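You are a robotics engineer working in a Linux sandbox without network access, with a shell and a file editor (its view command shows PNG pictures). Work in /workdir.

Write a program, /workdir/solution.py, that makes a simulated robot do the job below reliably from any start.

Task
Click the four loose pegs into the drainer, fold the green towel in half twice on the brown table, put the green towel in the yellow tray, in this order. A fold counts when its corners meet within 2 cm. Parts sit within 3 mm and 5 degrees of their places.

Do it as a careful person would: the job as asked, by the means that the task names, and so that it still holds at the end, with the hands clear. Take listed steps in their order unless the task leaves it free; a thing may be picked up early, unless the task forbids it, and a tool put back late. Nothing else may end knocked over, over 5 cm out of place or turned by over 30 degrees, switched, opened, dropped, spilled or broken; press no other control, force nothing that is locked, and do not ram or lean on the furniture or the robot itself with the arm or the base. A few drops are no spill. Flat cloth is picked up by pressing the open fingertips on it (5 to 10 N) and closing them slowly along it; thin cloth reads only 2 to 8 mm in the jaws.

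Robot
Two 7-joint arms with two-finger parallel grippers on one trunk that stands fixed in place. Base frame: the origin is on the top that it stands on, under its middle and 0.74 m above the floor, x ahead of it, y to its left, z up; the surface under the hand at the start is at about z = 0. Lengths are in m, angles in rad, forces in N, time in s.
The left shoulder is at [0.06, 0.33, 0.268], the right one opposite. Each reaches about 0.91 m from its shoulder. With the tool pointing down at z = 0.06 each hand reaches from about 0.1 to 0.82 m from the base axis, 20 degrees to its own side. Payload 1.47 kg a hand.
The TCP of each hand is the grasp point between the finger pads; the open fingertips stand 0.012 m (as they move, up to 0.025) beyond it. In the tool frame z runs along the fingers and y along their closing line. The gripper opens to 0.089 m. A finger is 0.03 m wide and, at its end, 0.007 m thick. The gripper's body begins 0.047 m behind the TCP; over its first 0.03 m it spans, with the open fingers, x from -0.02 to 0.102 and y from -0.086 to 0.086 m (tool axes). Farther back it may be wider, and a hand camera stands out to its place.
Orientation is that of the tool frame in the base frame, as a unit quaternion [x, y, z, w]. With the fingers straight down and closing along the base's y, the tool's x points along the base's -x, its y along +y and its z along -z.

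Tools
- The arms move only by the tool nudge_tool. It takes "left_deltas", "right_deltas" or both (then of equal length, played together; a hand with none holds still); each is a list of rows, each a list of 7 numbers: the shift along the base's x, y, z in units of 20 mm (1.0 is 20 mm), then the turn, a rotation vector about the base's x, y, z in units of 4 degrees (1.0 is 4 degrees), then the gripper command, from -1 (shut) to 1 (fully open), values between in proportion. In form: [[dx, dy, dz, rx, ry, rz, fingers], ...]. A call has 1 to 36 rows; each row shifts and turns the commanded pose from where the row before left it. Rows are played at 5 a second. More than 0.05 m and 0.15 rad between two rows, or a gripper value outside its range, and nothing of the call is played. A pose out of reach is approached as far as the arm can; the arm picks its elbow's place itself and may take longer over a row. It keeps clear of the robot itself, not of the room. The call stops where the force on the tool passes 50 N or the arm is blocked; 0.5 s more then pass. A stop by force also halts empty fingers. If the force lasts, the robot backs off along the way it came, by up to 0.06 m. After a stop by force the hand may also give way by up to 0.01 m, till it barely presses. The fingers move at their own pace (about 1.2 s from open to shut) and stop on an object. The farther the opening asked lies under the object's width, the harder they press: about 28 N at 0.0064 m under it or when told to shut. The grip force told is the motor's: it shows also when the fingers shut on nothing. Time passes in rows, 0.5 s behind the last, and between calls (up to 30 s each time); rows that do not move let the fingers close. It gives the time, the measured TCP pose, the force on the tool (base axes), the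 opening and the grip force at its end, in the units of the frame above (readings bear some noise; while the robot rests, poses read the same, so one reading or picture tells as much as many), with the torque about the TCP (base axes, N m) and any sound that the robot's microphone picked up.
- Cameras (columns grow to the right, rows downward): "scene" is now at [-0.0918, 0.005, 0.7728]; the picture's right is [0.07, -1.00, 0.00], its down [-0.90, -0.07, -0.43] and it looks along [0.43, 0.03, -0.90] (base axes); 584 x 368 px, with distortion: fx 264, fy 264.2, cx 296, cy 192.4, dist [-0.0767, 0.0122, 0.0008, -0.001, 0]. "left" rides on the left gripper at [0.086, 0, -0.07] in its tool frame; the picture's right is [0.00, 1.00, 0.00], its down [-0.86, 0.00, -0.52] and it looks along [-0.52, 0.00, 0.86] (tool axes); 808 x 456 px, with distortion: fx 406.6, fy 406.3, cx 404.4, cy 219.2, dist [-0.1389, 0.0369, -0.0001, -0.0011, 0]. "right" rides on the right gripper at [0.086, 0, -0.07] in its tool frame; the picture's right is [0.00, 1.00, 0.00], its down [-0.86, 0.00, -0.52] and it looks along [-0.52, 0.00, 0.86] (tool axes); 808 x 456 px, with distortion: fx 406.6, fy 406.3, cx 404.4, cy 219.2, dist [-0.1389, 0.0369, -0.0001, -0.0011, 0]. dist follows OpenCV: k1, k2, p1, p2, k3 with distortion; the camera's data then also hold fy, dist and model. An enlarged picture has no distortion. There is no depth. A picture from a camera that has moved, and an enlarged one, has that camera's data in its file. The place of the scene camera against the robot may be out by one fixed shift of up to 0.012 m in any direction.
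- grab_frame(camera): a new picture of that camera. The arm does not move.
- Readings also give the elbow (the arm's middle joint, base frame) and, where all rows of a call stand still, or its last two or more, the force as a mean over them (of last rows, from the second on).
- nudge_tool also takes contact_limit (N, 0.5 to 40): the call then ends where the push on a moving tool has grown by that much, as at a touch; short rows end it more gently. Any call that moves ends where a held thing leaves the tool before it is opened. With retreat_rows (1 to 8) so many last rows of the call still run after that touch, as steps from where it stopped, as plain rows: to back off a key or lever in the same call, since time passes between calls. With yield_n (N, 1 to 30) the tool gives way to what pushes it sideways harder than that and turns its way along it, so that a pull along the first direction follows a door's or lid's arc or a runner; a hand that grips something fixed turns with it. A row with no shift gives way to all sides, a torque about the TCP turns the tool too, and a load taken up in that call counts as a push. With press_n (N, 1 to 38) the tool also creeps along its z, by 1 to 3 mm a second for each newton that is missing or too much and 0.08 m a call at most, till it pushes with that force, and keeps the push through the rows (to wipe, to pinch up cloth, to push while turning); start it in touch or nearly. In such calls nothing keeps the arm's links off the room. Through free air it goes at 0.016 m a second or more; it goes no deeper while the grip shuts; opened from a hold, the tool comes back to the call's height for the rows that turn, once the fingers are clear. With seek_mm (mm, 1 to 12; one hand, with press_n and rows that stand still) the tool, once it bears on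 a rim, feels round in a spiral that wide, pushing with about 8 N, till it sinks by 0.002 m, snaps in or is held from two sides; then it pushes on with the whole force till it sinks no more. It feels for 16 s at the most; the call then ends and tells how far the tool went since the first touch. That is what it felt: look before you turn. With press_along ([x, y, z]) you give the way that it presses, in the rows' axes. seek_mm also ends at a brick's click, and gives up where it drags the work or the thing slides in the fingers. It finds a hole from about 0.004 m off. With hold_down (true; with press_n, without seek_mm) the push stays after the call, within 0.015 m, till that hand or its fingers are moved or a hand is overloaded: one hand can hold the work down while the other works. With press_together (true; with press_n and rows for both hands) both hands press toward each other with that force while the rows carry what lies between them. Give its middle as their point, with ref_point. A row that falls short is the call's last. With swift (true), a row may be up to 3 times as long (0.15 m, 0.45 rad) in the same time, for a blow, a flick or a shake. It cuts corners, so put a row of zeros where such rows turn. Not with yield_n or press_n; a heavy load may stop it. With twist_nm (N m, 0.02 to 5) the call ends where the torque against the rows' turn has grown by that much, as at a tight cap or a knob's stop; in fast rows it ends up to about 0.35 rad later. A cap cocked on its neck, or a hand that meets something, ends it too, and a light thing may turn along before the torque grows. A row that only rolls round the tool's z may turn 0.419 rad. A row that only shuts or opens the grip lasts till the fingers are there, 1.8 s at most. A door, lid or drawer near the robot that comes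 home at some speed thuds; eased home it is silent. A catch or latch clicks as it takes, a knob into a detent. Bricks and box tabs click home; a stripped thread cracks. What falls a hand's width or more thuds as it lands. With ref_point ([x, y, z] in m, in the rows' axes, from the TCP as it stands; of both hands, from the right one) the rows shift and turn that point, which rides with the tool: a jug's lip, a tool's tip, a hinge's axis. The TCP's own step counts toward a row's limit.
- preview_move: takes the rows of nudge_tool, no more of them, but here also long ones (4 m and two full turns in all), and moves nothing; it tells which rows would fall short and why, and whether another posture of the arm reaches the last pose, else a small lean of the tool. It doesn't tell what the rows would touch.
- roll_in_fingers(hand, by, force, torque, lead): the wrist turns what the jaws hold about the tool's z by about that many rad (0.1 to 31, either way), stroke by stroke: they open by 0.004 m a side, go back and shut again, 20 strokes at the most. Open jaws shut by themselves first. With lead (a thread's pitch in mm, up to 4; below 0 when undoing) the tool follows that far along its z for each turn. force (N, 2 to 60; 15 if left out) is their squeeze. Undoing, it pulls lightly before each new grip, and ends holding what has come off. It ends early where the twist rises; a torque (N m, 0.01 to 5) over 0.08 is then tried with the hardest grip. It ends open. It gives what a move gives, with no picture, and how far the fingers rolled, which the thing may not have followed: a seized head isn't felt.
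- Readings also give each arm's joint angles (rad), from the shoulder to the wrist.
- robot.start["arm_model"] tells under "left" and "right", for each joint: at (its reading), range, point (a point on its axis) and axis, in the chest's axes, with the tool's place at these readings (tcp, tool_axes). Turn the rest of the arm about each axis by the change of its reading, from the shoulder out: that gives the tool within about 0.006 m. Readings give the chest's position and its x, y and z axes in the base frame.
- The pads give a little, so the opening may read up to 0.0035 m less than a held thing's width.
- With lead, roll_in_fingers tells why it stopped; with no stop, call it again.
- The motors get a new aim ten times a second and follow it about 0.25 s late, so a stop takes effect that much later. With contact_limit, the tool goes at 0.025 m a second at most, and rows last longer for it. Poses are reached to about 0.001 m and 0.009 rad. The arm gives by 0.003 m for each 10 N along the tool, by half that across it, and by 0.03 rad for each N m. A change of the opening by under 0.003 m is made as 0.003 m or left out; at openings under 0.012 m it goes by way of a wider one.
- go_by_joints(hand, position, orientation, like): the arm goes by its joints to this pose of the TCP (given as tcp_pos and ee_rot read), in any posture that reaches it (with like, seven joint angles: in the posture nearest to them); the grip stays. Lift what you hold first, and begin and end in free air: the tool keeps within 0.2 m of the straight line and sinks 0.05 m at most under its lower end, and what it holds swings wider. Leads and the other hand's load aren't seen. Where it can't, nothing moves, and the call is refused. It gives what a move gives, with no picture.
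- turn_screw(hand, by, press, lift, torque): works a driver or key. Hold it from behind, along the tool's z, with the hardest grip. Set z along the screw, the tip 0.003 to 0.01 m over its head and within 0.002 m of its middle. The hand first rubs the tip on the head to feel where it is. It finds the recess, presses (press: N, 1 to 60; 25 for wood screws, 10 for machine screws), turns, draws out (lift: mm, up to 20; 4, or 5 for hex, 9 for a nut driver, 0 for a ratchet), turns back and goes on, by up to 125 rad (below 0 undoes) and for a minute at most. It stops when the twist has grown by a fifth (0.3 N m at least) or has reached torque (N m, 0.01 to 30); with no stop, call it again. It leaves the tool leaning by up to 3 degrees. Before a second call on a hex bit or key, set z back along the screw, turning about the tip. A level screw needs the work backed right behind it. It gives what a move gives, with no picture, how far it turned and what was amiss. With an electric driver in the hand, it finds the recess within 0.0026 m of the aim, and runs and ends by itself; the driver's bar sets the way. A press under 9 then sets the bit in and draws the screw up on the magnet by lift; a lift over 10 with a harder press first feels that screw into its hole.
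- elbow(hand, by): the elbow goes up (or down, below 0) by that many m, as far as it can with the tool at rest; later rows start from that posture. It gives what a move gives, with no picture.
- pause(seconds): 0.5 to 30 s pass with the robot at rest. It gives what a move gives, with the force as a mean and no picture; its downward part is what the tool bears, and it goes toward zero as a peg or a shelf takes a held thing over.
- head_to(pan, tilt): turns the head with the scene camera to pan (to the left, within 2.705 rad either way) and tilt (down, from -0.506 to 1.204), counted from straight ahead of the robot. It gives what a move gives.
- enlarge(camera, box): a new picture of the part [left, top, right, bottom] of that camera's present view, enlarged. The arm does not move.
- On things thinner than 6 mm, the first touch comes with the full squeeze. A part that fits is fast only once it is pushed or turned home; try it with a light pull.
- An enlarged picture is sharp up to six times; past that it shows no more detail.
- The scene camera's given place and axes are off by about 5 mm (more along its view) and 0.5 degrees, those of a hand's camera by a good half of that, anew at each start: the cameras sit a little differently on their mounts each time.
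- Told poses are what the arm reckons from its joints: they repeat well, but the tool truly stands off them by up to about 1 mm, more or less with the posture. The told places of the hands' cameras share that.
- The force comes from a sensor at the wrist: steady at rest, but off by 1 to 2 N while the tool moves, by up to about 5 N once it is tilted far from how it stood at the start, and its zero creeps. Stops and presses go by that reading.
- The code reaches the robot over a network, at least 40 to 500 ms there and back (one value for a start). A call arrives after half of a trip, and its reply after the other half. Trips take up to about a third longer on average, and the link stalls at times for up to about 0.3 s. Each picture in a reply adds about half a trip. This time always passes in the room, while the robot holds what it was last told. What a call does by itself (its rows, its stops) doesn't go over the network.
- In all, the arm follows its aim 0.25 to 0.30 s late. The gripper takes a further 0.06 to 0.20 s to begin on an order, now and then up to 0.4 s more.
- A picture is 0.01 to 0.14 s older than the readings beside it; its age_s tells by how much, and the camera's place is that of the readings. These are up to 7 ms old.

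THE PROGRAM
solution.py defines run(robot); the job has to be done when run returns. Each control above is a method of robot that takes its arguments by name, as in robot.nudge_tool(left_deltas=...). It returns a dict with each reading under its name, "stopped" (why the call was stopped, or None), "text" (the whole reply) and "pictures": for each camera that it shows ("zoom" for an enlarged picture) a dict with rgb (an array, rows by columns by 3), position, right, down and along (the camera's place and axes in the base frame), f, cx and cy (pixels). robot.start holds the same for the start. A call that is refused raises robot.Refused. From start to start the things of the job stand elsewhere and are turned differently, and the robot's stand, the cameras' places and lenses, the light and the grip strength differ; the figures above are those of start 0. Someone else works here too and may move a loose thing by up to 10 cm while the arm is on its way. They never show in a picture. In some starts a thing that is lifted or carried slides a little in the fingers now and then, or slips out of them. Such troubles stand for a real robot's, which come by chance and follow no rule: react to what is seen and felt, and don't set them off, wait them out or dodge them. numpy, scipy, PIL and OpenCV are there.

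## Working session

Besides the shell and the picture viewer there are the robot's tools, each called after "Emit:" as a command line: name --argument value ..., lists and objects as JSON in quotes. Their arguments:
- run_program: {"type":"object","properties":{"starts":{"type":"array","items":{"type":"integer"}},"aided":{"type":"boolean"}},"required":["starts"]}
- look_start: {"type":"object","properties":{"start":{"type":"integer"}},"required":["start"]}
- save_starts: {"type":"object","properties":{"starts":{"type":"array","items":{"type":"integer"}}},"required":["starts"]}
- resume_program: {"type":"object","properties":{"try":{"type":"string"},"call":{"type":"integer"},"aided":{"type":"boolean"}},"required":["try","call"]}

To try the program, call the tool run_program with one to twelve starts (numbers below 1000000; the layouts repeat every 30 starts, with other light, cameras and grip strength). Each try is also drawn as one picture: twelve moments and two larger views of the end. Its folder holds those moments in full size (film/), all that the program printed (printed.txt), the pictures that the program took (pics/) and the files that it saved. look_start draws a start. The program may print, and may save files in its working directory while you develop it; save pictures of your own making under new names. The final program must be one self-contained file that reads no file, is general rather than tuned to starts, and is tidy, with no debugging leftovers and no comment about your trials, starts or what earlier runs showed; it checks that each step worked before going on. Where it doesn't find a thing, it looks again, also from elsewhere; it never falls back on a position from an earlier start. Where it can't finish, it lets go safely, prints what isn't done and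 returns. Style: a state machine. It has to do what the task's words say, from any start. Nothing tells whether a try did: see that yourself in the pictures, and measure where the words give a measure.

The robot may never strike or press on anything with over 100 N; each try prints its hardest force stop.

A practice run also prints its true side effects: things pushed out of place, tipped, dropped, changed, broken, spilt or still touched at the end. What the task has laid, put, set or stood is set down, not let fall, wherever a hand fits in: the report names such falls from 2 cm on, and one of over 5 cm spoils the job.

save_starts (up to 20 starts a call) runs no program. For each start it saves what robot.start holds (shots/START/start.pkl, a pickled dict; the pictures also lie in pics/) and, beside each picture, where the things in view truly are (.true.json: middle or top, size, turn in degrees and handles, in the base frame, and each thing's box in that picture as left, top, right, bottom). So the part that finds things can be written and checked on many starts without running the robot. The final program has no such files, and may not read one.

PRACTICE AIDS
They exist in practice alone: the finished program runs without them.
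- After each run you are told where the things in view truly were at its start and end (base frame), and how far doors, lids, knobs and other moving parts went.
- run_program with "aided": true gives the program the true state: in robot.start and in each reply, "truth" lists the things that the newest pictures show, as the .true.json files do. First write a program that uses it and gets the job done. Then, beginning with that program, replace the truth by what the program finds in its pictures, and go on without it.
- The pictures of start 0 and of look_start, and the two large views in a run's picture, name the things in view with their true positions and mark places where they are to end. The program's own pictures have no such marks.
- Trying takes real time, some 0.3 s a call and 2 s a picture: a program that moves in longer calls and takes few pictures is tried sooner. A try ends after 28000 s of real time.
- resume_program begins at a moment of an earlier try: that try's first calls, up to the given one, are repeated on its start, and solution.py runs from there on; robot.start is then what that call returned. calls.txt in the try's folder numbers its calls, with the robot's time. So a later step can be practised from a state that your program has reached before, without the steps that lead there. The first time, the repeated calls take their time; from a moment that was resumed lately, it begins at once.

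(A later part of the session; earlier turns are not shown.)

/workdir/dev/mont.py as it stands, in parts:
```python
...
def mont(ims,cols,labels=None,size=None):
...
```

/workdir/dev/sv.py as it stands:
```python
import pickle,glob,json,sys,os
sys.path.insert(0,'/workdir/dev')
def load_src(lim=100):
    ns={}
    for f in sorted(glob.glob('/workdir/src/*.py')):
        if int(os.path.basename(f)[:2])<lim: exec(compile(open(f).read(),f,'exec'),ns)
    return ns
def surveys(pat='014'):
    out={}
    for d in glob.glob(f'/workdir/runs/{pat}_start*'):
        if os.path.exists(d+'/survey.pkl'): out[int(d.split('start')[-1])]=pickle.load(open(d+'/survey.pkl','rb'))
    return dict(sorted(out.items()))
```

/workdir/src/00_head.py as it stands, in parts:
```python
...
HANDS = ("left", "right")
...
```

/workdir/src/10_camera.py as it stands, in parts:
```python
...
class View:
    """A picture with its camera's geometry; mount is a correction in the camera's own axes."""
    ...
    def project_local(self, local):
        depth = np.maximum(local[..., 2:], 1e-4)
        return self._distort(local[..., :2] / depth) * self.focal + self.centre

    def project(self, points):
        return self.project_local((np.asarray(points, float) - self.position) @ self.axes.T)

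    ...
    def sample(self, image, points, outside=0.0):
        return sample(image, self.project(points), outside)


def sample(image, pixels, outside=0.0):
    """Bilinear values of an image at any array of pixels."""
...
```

View /workdir/view/a.png

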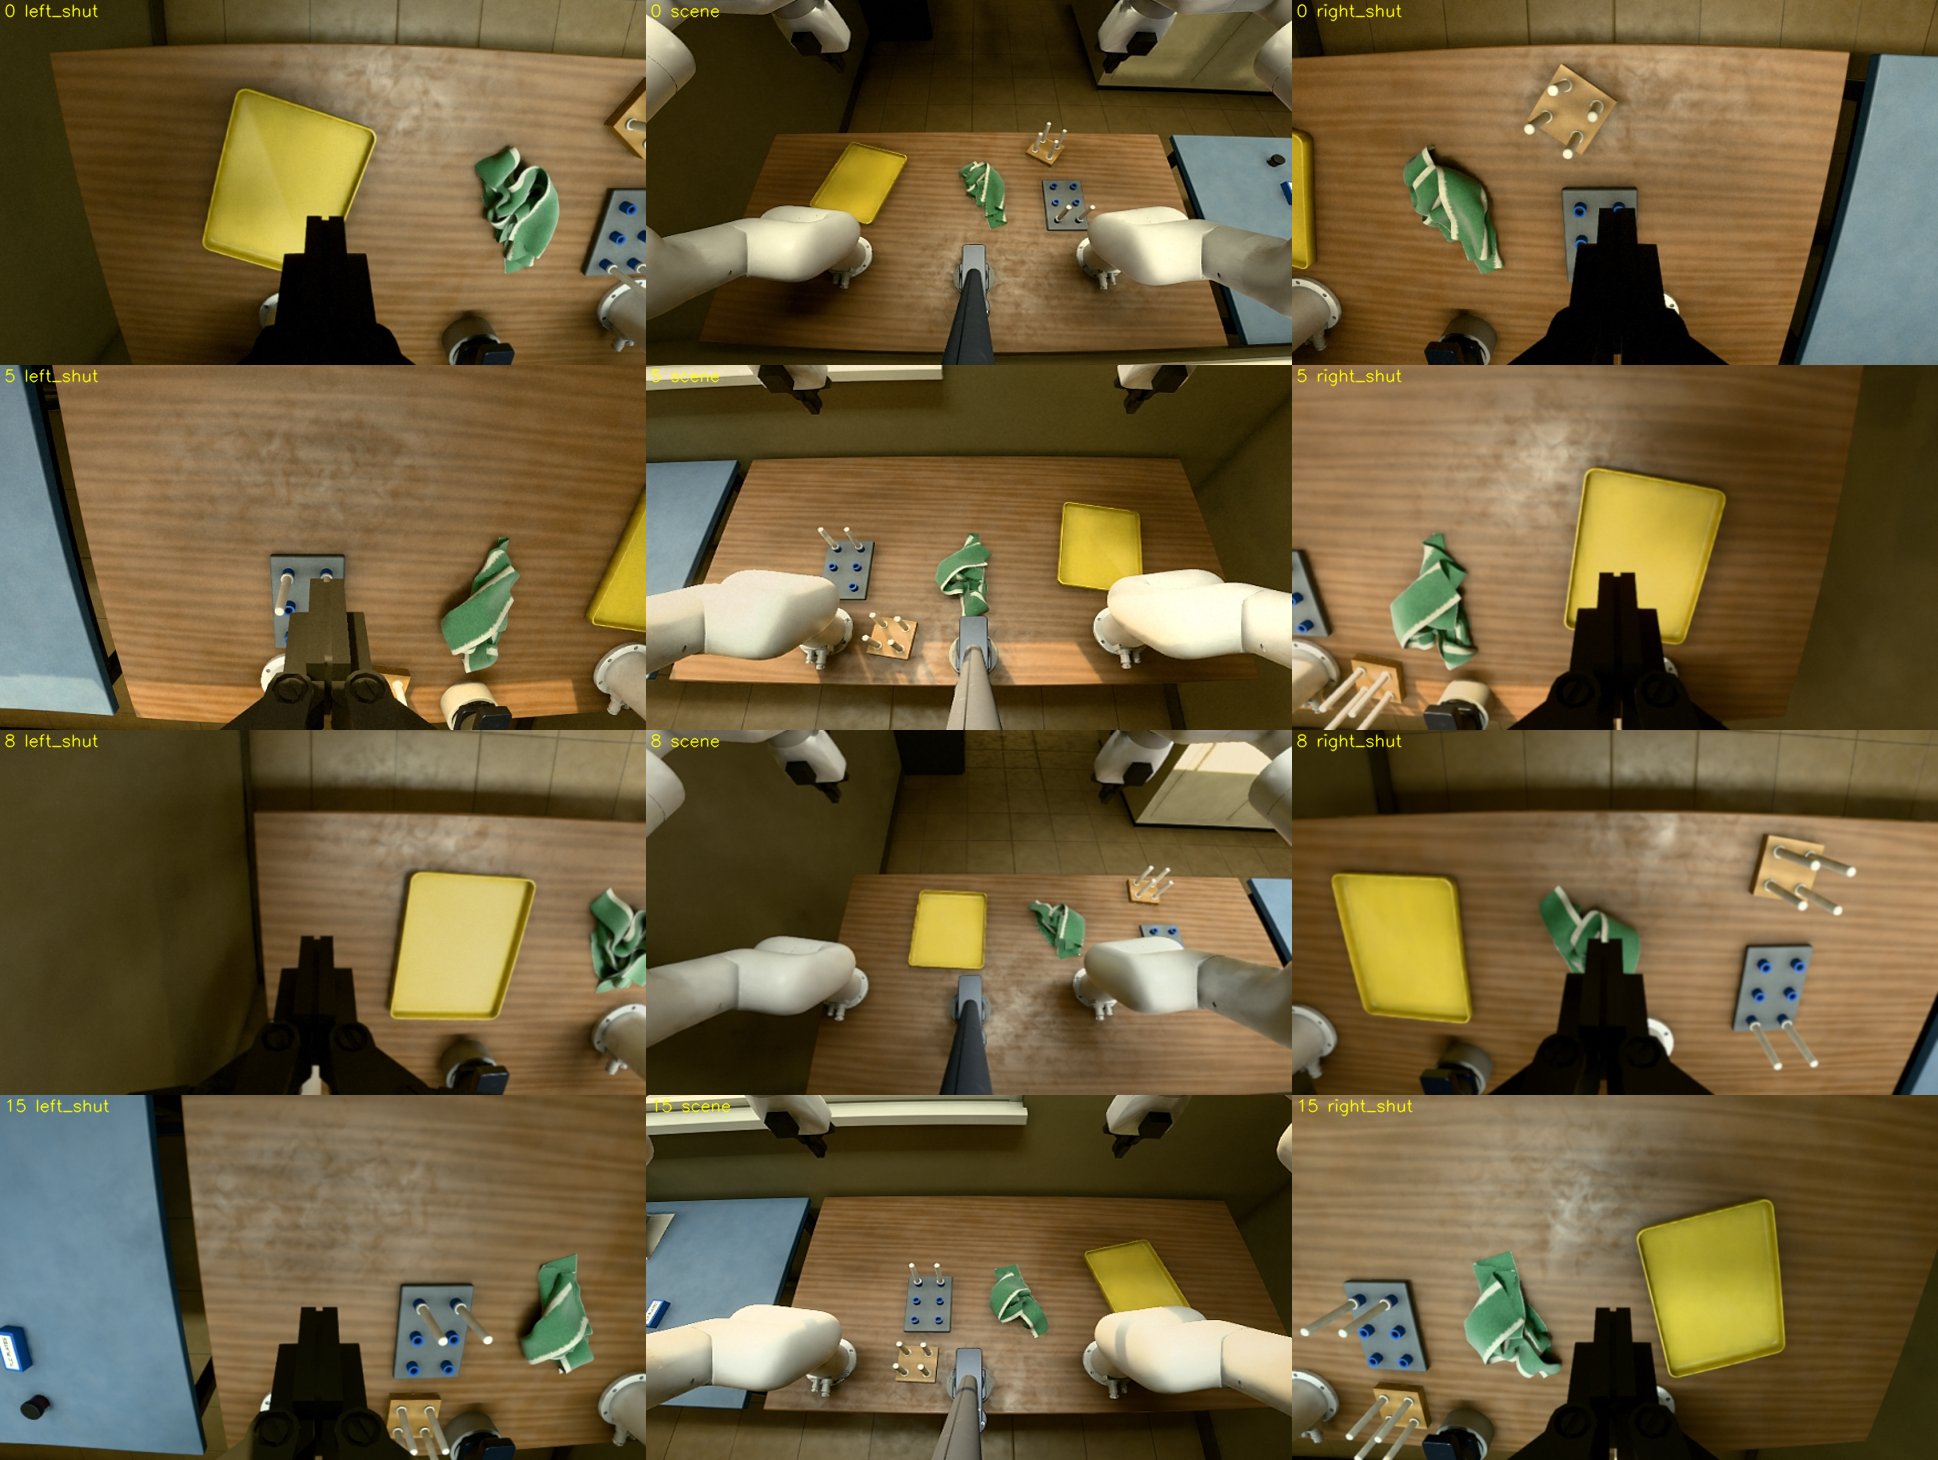

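```bash
cd /workdir/dev && python - <<'E'
from sv import *; from mont import *
S=surveys()
ims=[];lab=[]
for s in [0,5,8,15,19,27]:
    for k in ['left_open','right_open']:
        ims.append(S[s][k]['rgb'][:,:,::-1].copy()); lab.append(f'{s} {k}')
cv2.imwrite('/workdir/view/a.png',mont(ims,3,lab,(646,365)))
for s in S: print(s,[(round(S[s][k]['f'],1),round(S[s][k]['cx'],1),round(S[s][k]['cy'],1),S[s][k]['rgb'].shape) for k in ['left_open','scene']], S[s]['reading']['left_gripper_width'])
E
```

```text
0 [(406.6, 404.4, 219.2, (456, 808, 3)), (264.0, 296.0, 192.4, (368, 584, 3))] 0.0889
2 [(406.6, 404.4, 219.2, (456, 808, 3)), (287.7, 296.0, 192.4, (368, 584, 3))] 0.0888
3 [(406.6, 404.4, 219.2, (456, 808, 3)), (310.2, 296.0, 192.4, (368, 584, 3))] 0.0888
4 [(406.6, 404.4, 219.2, (456, 808, 3)), (295.7, 296.0, 192.4, (368, 584, 3))] 0.0888
5 [(406.6, 404.4, 219.2, (456, 808, 3)), (311.2, 296.0, 192.4, (368, 584, 3))] 0.0887
6 [(406.6, 404.4, 219.2, (456, 808, 3)), (284.0, 296.0, 192.4, (368, 584, 3))] 0.0889
8 [(406.6, 404.4, 219.2, (456, 808, 3)), (263.5, 296.0, 192.4, (368, 584, 3))] 0.0888
10 [(406.6, 404.4, 219.2, (456, 808, 3)), (271.1, 296.0, 192.4, (368, 584, 3))] 0.0887
15 [(406.6, 404.4, 219.2, (456, 808, 3)), (292.5, 296.0, 192.4, (368, 584, 3))] 0.0887
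19 [(406.6, 404.4, 219.2, (456, 808, 3)), (302.4, 296.0, 192.4, (368, 584, 3))] 0.0888
24 [(406.6, 404.4, 219.2, (456, 808, 3)), (275.0, 296.0, 192.4, (368, 584, 3))] 0.0888
27 [(406.6, 404.4, 219.2, (456, 808, 3)), (330.2, 296.0, 192.4, (368, 584, 3))] 0.0889
```

View /workdir/view/a.png

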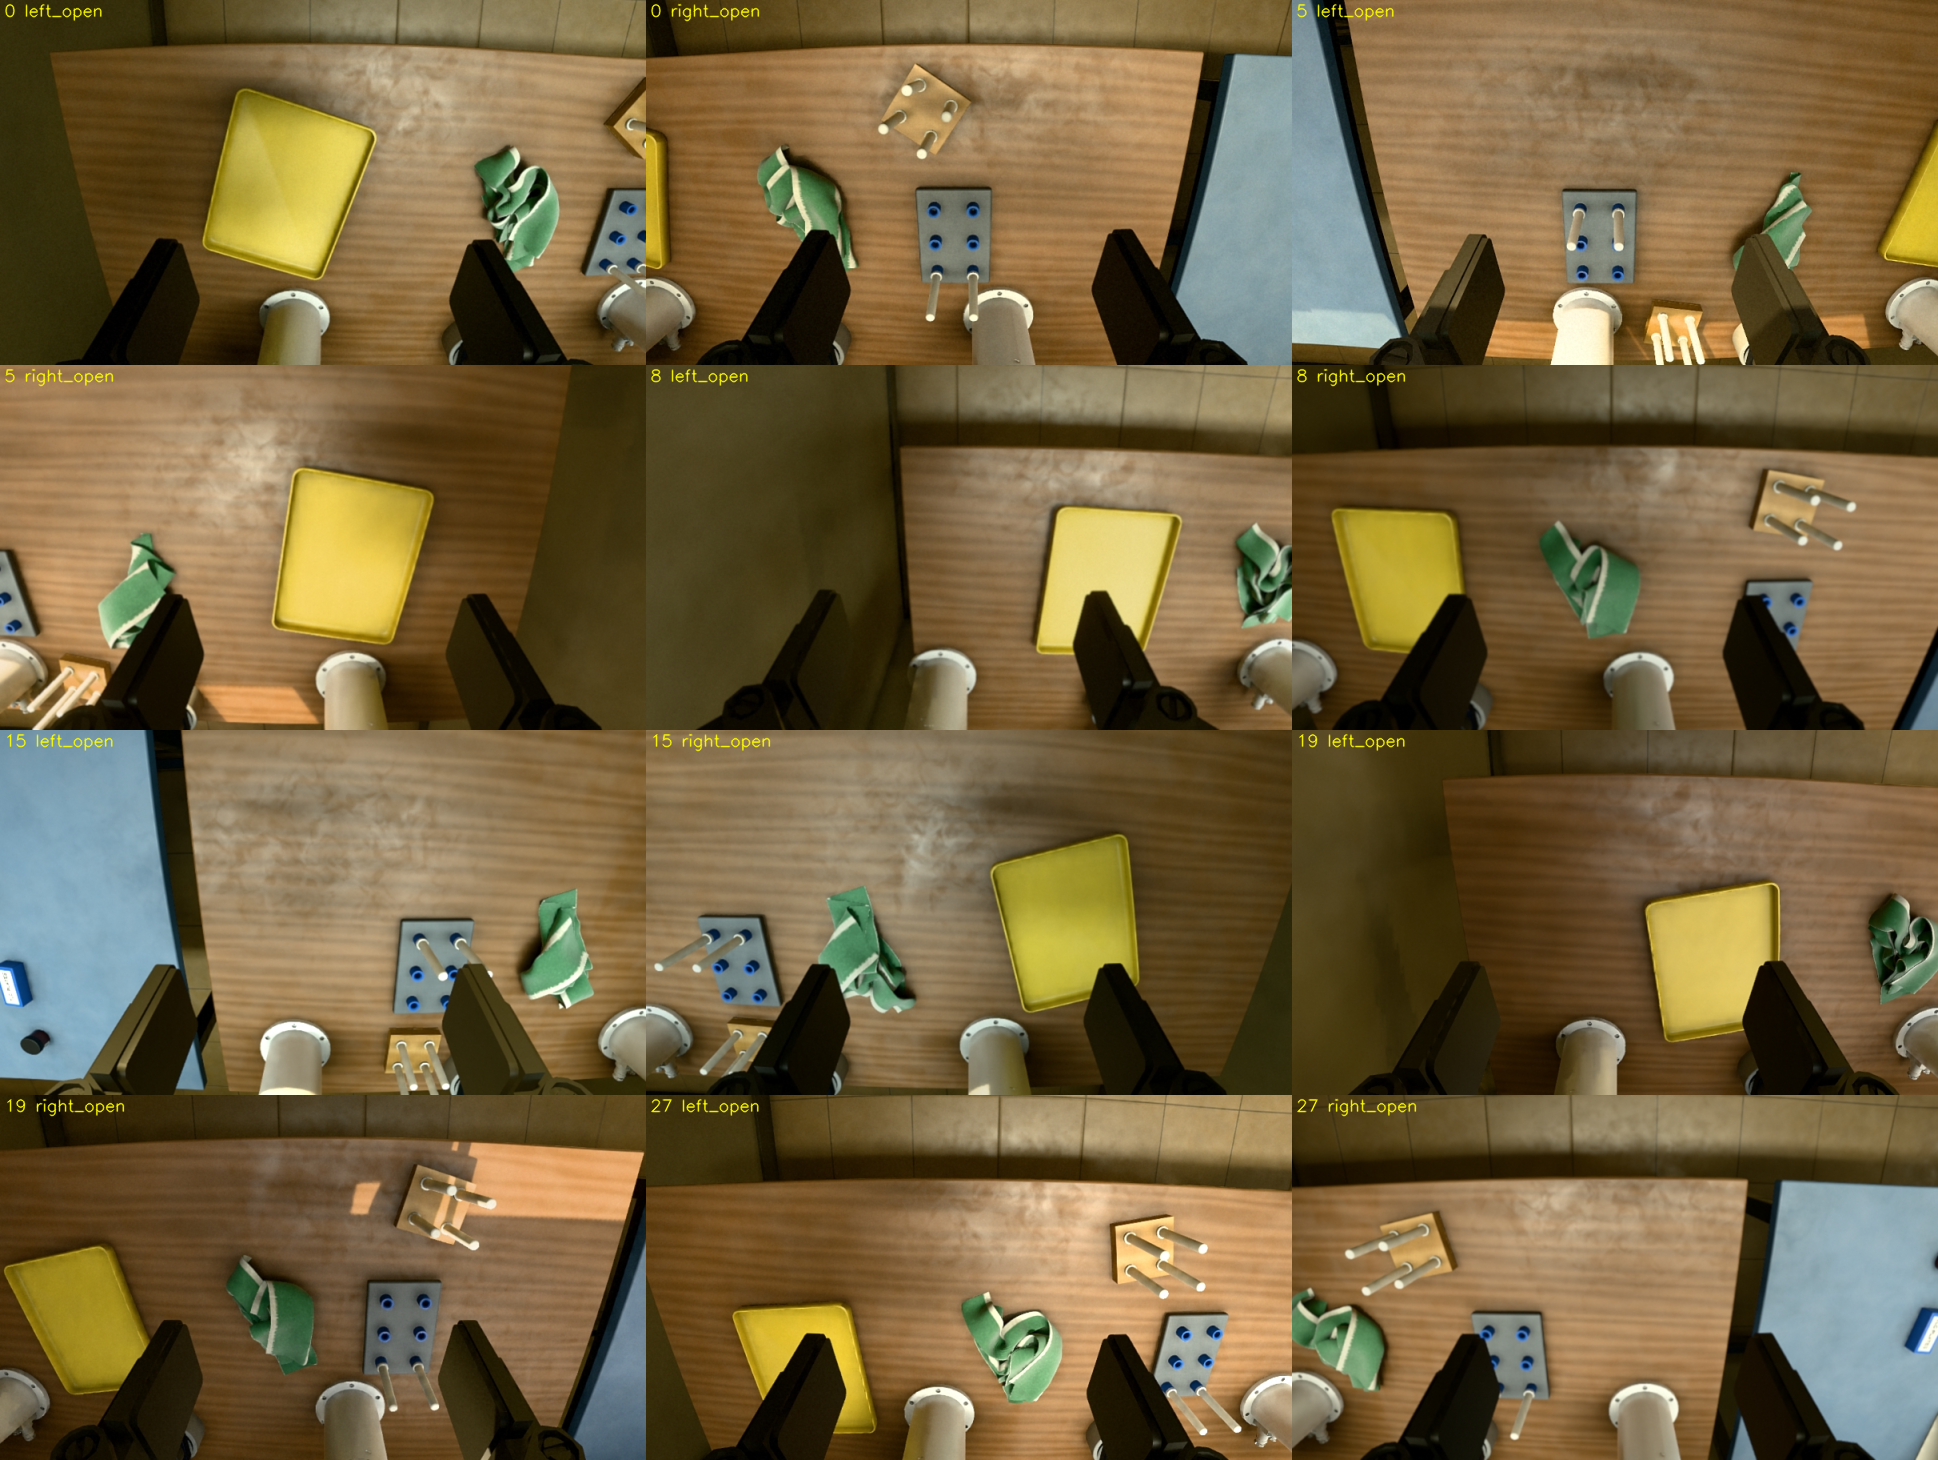

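```bash
cd /workdir/dev && python - <<'E'
from sv import *; from mont import *
ns=load_src(); globals().update(ns)
S=surveys()
ims=[]
for s,k in [(5,'left_open'),(0,'right_open')]:
    v=View(S[s][k]); im=v.rgb[:,:,::-1].copy()
    im=(255*(im/255.)**0.6).astype(np.uint8)
    R=Rotation.from_quat(S[s]['reading'][k.split('_')[0]+'_ee_rot']).as_matrix(); p=np.array(S[s]['reading'][k.split('_')[0]+'_tcp_pos'])
    print((v.position-p)@R, v.axes@R)
    for x0 in (120,520):
        c=cv2.resize(im[270:456,x0:x0+170],None,fx=5,fy=5,interpolation=cv2.INTER_CUBIC)
        for y in (-1,1):
            for pt in [(0.015,0.0445,0.012),(-0.015,0.0445,0.012),(0.015,0.0515,0.012),(0.015,0.0445,-0.02),(0.015,0.0515,-0.02),(-0.015,0.0445,-0.02)]:
                q=v.project(p+R@(np.array(pt)*[1,y,1])); q=((q-[x0,270])+0.5)*5-0.5
                cv2.circle(c,tuple(int(a) for a in q),4,(0,0,255),-1)
        ims.append(c)
cv2.imwrite('/workdir/view/a.png',mont(ims,2))
E
```

```text
[ 0.08522433 -0.00125584 -0.06911452] [[-3.06260047e-05  1.00000835e+00 -3.84439066e-04]
 [-8.56081723e-01 -2.09704864e-04 -5.16982456e-01]
 [-5.16974237e-01  2.75546961e-04  8.56083958e-01]]
[ 0.08600313  0.00115772 -0.07033379] [[-1.10905118e-03  9.99997990e-01  1.90005695e-03]
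 [-8.56636058e-01  4.77302112e-05 -5.15891560e-01]
 [-5.15890541e-01 -2.21048597e-03  8.56633541e-01]]
```

View /workdir/view/a.png

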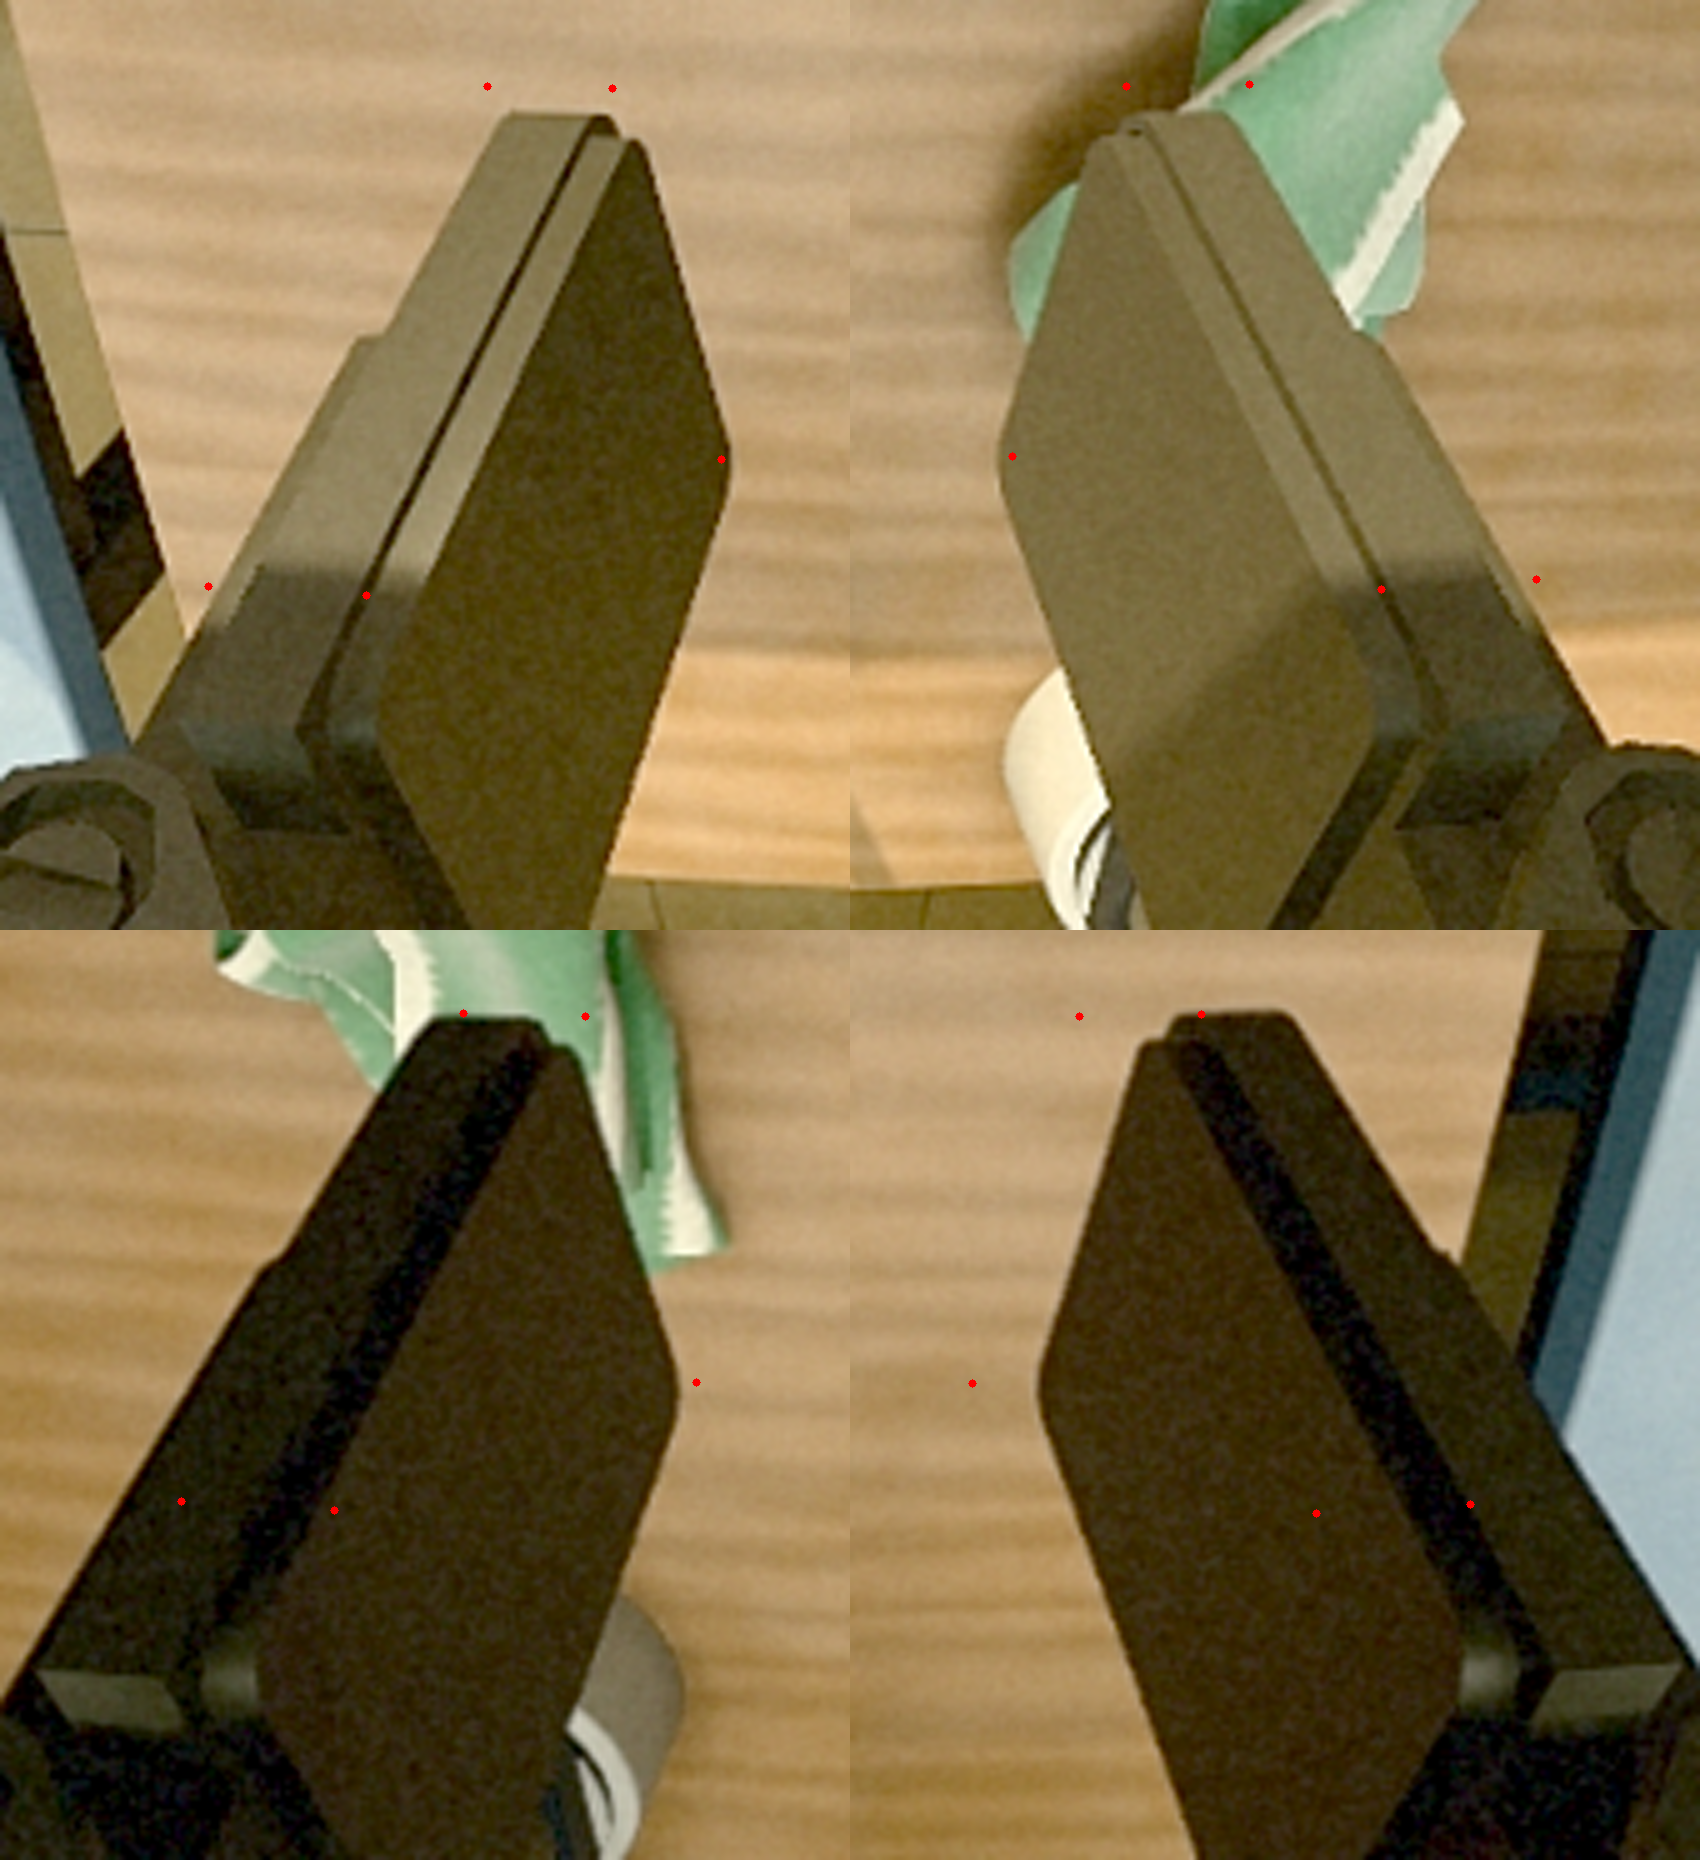

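```bash
cd /workdir/dev && python - <<'E'
from sv import *; from mont import *
ns=load_src(); globals().update(ns)
np.set_printoptions(precision=2,suppress=True)
S=surveys()
for s in list(S)[:6]:
    st=pickle.load(open(f'/workdir/shots/{s}/start.pkl','rb'))
    for h in HANDS:
        o=[]
        for pic,rd in ((S[s][h+'_open'],S[s]['reading']),(S[s][h+'_shut'],S[s]['reading']),(st['pictures'][h],st)):
            v=View(pic); R=Rotation.from_quat(rd[h+'_ee_rot']).as_matrix(); p=np.array(rd[h+'_tcp_pos'])
            o.append(1000*((v.position-p)@R-[.086,0,-.07]))
        print(s,h,*o)
print(S[0]['reading'].keys()); print(S[0]['reading']['left_tcp_pos'],S[0]['left_open']['position'],S[0]['left_open']['right'])
E
```

```text
0 left [-1.15 -0.2   0.75] [-1.17 -0.1   0.85] [1.9 0.1 1.3]
0 right [ 0.    1.16 -0.33] [ 0.    1.16 -0.33] [ 0.76 -0.97 -0.37]
2 left [-0.79 -0.61  0.35] [-0.81 -0.61  0.45] [0.9 0.7 0.9]
2 right [-0.16  0.56 -0.41] [-0.18  0.56 -0.31] [ 0.7  -0.43 -0.2 ]
3 left [-0.57  0.49  0.76] [-0.6   0.49  0.86] [ 1.2 -0.5  0.8]
3 right [ 0.97  0.54 -0.19] [ 0.95  0.54 -0.1 ] [-0.3 -0.9  0. ]
4 left [ 1.18 -0.61  1.5 ] [ 1.18 -0.61  1.5 ] [-1.1  0.9  1.2]
4 right [ 0.23 -1.13 -0.39] [ 0.23 -1.13 -0.39] [ 0.7  1.1 -0.3]
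5 left [-0.78 -1.26  0.89] [-0.78 -1.26  0.89] [0.8 1.1 1.1]
5 right [-0.39  0.51 -0.42] [-0.39  0.51 -0.42] [ 1.  -0.3 -0.3]
6 left [1.16 0.85 1.39] [1.14 0.85 1.49] [-0.9 -1.   1.4]
6 right [ 1.35 -1.01  0.05] [ 1.45 -1.01  0.08] [-0.54  0.64 -0.57]
dict_keys(['stopped', 'text', 't', 'left_tcp_pos', 'left_ee_rot', 'left_ft_force', 'left_torque', 'left_gripper_width', 'left_grasp_force', 'left_joint angles', 'left_elbow', 'right_tcp_pos', 'right_ee_rot', 'right_ft_force', 'right_torque', 'right_gripper_width', 'right_grasp_force', 'right_joint angles', 'right_elbow', 'chest position', 'chest axes', 'head pan, tilt', 'truth'])
[0.4199, 0.28, 0.3801] [0.49 0.28 0.47] [ 0. -1. -0.]
```

```bash
cd /workdir/dev && cat > fit_fingers.py <<'E'
from sv import *; from mont import *
ns=load_src(); globals().update(ns)
np.set_printoptions(precision=2,suppress=True,linewidth=150)
S=surveys()
pics=[S[s][h+'_open'] for s in S for h in HANDS]
for s in range(30):
    if s in S: continue
    st=pickle.load(open(f'/workdir/shots/{s}/start.pkl','rb')); pics+=[st['pictures'][h] for h in HANDS]
CAM=np.array([[0,1,0],[-0.8564,0,-0.5163],[-0.5163,0,0.8564]]); CP=np.array([.086,0,-.07])
def outline(g):
    yo,zt,yi,zp,xb=g
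    segs=[((.015,yo,-.002),(.015,yo,zt-.002),8),((.015,yo-.001,zt),(.015,yo-.004,zt),4),((.011,yi,zp),(-.011,yi,zp),10),((xb,yi,zp-.004),(xb,yi,-.016),10)]
    P=[];Q=[];sg=[]
    for s in (-1,1):
        for a,b,n in segs:
            a=np.array(a)*[1,s,1]; b=np.array(b)*[1,s,1]
            for t in np.linspace(0,1,n): P.append(a+(b-a)*t); Q.append(a+(b-a)*(t+.01)); sg.append(s)
    return (np.array(P)-CP)@CAM.T,(np.array(Q)-CP)@CAM.T,np.array(sg)
def proj(v,L,m): return v.project_local((L-m[:3])@Rotation.from_rotvec(m[3:]).as_matrix())
g0=np.array([.0515,.0115,.0445,.0105,-.015])
SIG=np.array([.002,.002,.003,.004,.004,.004])
def measure(pic,g):
    v=View(pic); L,Q,sg=outline(g); p=proj(v,L,np.zeros(6)); t=proj(v,Q,np.zeros(6))-p; t/=np.linalg.norm(t,axis=1)[:,None]
    n=np.stack([-t[:,1],t[:,0]],1)*sg[:,None]
    I=cv2.GaussianBlur(np.log(v.rgb.astype(np.float32).mean(2)+25),(0,0),1.0)
    def edge(p): return sample(I,p+n)-sample(I,p-n)
    sh=np.stack(np.meshgrid(np.arange(-30,31),np.arange(-30,31)),-1).reshape(-1,1,2)
    e=np.clip(edge(p+sh),-.1,.15); q=p.copy()
    for s in (-1,1): q[sg==s]+=sh[e[:,sg==s].sum(1).argmax(),0]
    off=np.arange(-3,3.01,.1)[:,None,None]
    I=cv2.GaussianBlur(v.rgb.astype(np.float32).mean(2),(0,0),1.0)
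    e=edge(q+off*n); w=np.maximum(e-.5*e.max(0),0)+1e-9; q=q+((w*off[:,:,0]).sum(0)/w.sum(0))[:,None]*n
    return v,q,n,e.max(0)>3
for it in range(3):
    M=[measure(p,g0) for p in pics]
    def fit(mm,g):
        v,q,n,ok=mm; L=outline(g)[0]
        r=optimize.least_squares(lambda m:np.r_[(((proj(v,L,m*SIG)-q)*n).sum(1)*ok)/.6,m],np.zeros(6),loss='soft_l1'); return r
    def tot(g):
        g=g/1000; return np.concatenate([fit(m,g).fun for m in M[::1]])
    if it<2:
        # linearised joint fit
        H=np.zeros((5,5));b=np.zeros(5)
        for mm in M:
            r=fit(mm,g0); v,q,n,ok=mm
            f=lambda g,m:np.r_[(((proj(v,outline(g)[0],m*SIG)-q)*n).sum(1)*ok)/.6,m]
            f0=f(g0,r.x); w=(1+f0**2)**-.25; w[-6:]=1
            Jg=np.array([(f(g0+1e-4*e,r.x)-f0)/1e-4 for e in np.eye(5)]).T*w[:,None]; Jm=np.array([(f(g0,r.x+.01*e)-f0)/.01 for e in np.eye(6)]).T*w[:,None]
            Pm=np.eye(len(f0))-Jm@np.linalg.pinv(Jm); H+=Jg.T@Pm@Jg; b+=Jg.T@Pm@(f0*w)
        g0=g0-np.linalg.solve(H,b); print('g',g0*1000,np.sqrt(np.diag(np.linalg.inv(H)))*1000)
R=[fit(m,g0) for m in M]; X=np.array([r.x*SIG for r in R])*[1000,1000,1000,57.3,57.3,57.3]
print('mean',X.mean(0),'sd',X.std(0)); print(np.array([np.median(abs(r.fun[:-6]))*.6 for r in R])); print(np.array([np.mean(abs(r.fun[:-6])>2) for r in R]))
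print(np.mean([r.fun[:-6] for r in R],0)*.6)
ims=[]
for k in np.argsort([-np.mean(abs(r.fun[:-6])>2) for r in R])[:6]:
    v,q,n,ok=M[k]; im=cv2.resize(v.rgb[260:,100:708,::-1],None,fx=1.5,fy=1.5)
    for a in proj(v,outline(g0)[0],R[k].x*SIG): cv2.circle(im,tuple(int(x) for x in (a-[100,260]+.5)*1.5),1,(0,0,255),-1)
    ims.append(im)
cv2.imwrite('/workdir/view/a.png',mont(ims,2))
E
python fit_fingers.py
```

```text
g [ 51.84  11.42  43.24   8.8  -12.01] [0.21 0.36 0.29 0.53 0.55]
g [ 51.83  10.91  43.51   9.46 -12.74] [0.21 0.36 0.27 0.48 0.49]
mean [ 0.37 -0.29  0.26 -0.05  0.01 -0.23] sd [1.81 1.95 4.58 0.15 0.27 1.1 ]
[0.2  0.08 0.12 0.12 0.02 0.17 0.14 0.14 0.14 0.08 0.09 0.09 0.05 0.2  0.14 0.1  0.18 0.11 0.17 0.11 0.13 0.13 0.12 0.18 0.42 0.14 0.11 0.2  0.09
 0.15 0.13 0.18 0.05 0.14 0.13 0.15 0.41 0.13 0.19 0.15 0.04 0.13 0.12 0.23 0.12 0.13 0.33 0.18 0.11 0.24 0.08 0.16 0.11 0.29 0.1  0.14 0.19 0.31
 0.11 0.19]
[0.11 0.   0.03 0.03 0.   0.   0.11 0.   0.02 0.   0.03 0.03 0.03 0.02 0.02 0.   0.09 0.03 0.05 0.   0.02 0.03 0.   0.03 0.34 0.02 0.05 0.02 0.02
 0.   0.05 0.2  0.   0.08 0.02 0.   0.3  0.   0.03 0.   0.   0.14 0.02 0.25 0.   0.02 0.09 0.33 0.   0.   0.03 0.02 0.03 0.   0.   0.   0.02 0.25
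 0.   0.03]
[-0.19 -0.2  -0.12 -0.09 -0.31 -0.27 -0.38 -0.22 -0.03 -0.1  -0.13 -0.09 -0.07 -0.07 -0.07 -0.06 -0.08 -0.18 -0.06 -0.1  -0.18  0.07 -0.    0.02
 -0.04 -0.12 -0.09 -0.14 -0.21 -0.22 -0.36 -0.48 -0.1  -0.17 -0.17 -0.08 -0.06 -0.07  0.02 -0.01  0.18  0.19  0.14  0.16 -0.21 -0.1  -0.12 -0.12
 -0.03 -0.01 -0.08 -0.07 -0.07  0.2   0.14  0.05  0.11  0.01 -0.15 -0.13 -0.06 -0.04 -0.14 -0.09]
```

View /workdir/view/a.png

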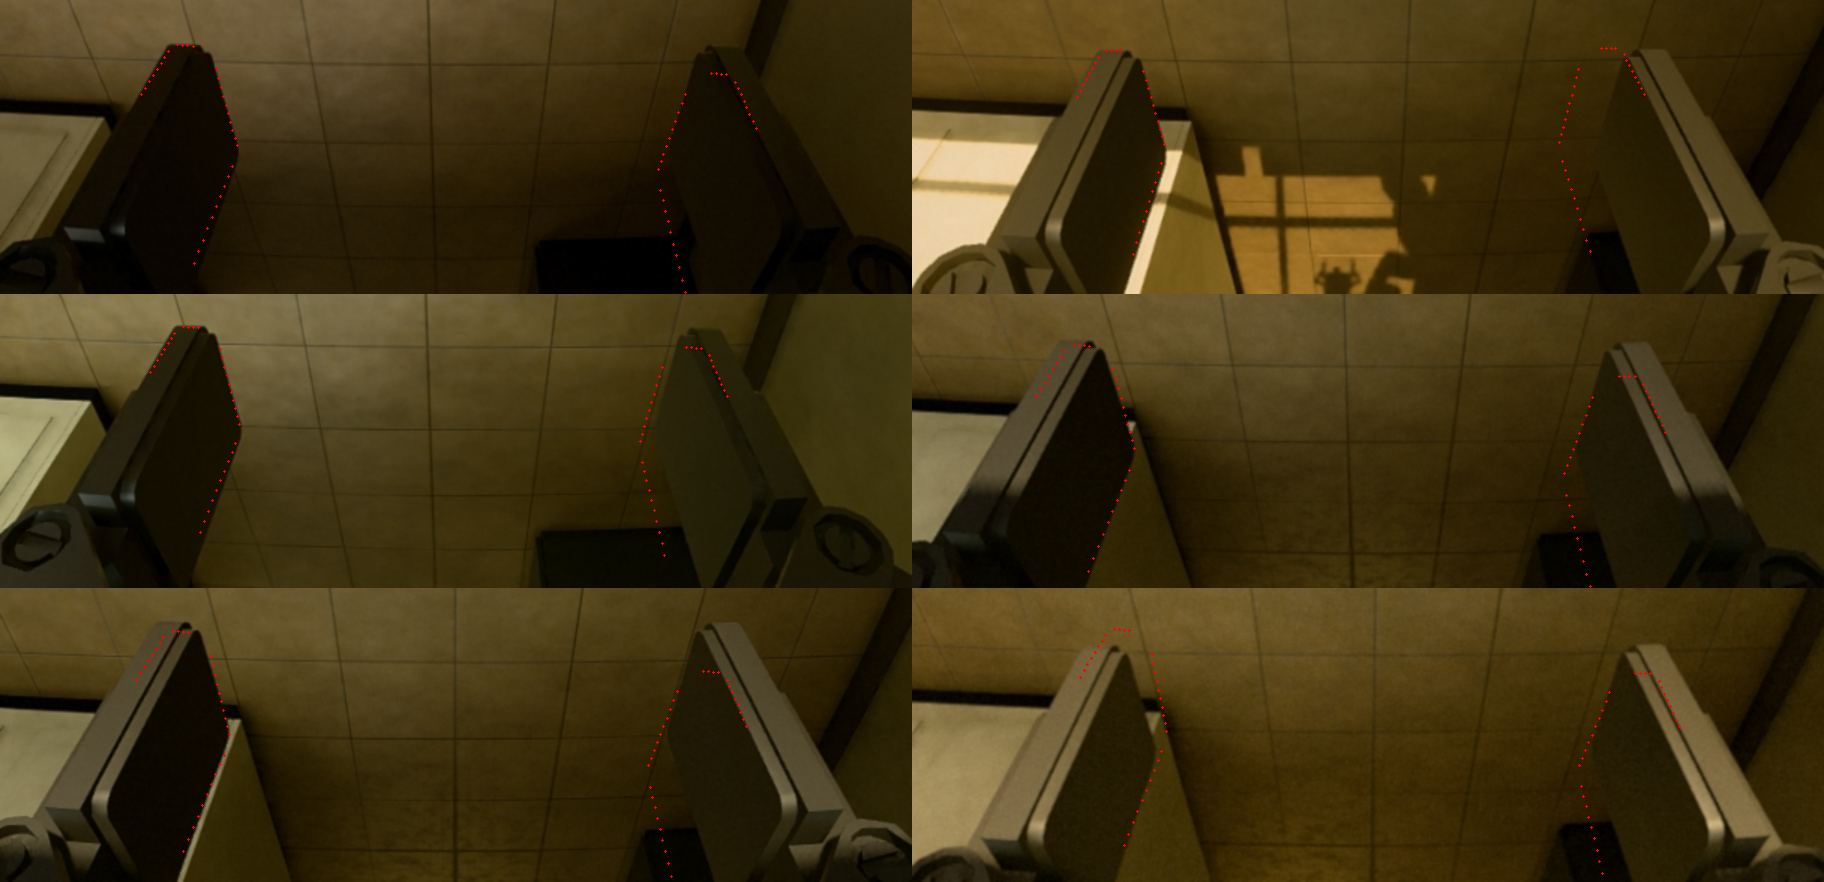

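```bash
cd /workdir/dev && sed -i 's/        for mm in M:$/        for mm in M:\n            r=fit(mm,g0)\n            if np.abs(r.x).max()>3.5 or np.mean(abs(r.fun[:-6])>2)>.08: continue/; s/for it in range(3)/for it in range(5)/; s/if it<2/if it<4/' fit_fingers.py && sed -i "s/^print('mean'/X=X[[np.abs(r.x).max()<3.5 and np.mean(abs(r.fun[:-6])>2)<=.08 for r in R]]; print(len(X)); print(X[:24])\nprint('mean'/" fit_fingers.py && python fit_fingers.py | head -32
```

```text
g [ 52.49  12.24  42.98   7.84 -10.6 ] [0.53 0.93 0.78 1.42 1.48]
g [ 51.51  12.    42.77   9.52 -11.51] [0.42 0.74 0.6  1.11 1.18]
g [ 52.22  10.71  43.95   9.54 -13.15] [0.25 0.44 0.33 0.6  0.6 ]
g [ 52.19  10.64  44.43  10.49 -14.35] [0.24 0.41 0.3  0.55 0.55]
50
[[-0.39  1.74  4.21 -0.05 -0.06  0.1 ]
 [-1.05  1.32 -5.67 -0.07  0.04  0.21]
 [ 1.78  1.33  9.37  0.02  0.07  0.18]
 [ 1.35  0.35  3.79  0.   -0.08  0.2 ]
 [-2.57 -0.3   2.33  0.32 -0.07  0.16]
 [-1.8  -1.5   3.84  0.05  0.02 -0.05]
 [-1.46 -1.15 -3.49 -0.06  0.14 -0.05]
 [-0.43  2.1   4.31  0.04 -0.03 -0.03]
 [-1.49  0.35  1.48 -0.08 -0.06  0.14]
 [ 1.98  1.06  0.25 -0.   -0.12 -0.05]
 [ 2.25  1.13 -8.33 -0.02  0.02 -0.36]
 [ 2.82  1.33  1.01  0.04  0.47 -0.18]
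 [-0.17 -1.01  3.99  0.11 -0.02  0.09]
 [-1.84  1.56 -5.24  0.04 -0.04 -0.37]
 [ 1.17  0.78  5.78  0.06  0.12  0.04]
 [ 0.64 -0.48  0.19 -0.09  0.18  0.13]
 [-1.75  1.31  4.7  -0.03 -0.22 -0.02]
 [ 1.19  2.39  1.12 -0.21 -0.01 -0.03]
 [ 4.2   3.6   1.54 -0.12  0.18 -0.04]
 [-0.16  0.79 -6.43  0.04  0.04  0.06]
 [ 0.56 -1.29  4.12  0.    0.19 -0.19]
 [-0.53 -1.76  0.46  0.02  0.03  0.14]
 [-1.25  0.38 -2.87 -0.15 -0.01  0.21]
 [ 0.89  0.01 -5.01  0.02  0.19  0.03]]
mean [ 0.1   0.29  0.07 -0.03  0.06 -0.01] sd [1.53 1.52 3.96 0.08 0.12 0.2 ]
[0.23 0.08 0.09 0.04 0.04 0.18 0.11 0.11 0.15 0.14 0.06 0.09 0.08 0.15 0.08 0.06 0.16 0.08 0.08 0.08 0.08 0.09 0.11 0.12 0.37 0.1  0.06 0.12 0.07
 0.07 0.12 0.1  0.11 0.11 0.07 0.06 0.11 0.1  0.08 0.06 0.05 0.25 0.11 0.19 0.07 0.07 0.29 0.18 0.15 0.14 0.05 0.12 0.08 0.27 0.11 0.08 0.17 0.28
```

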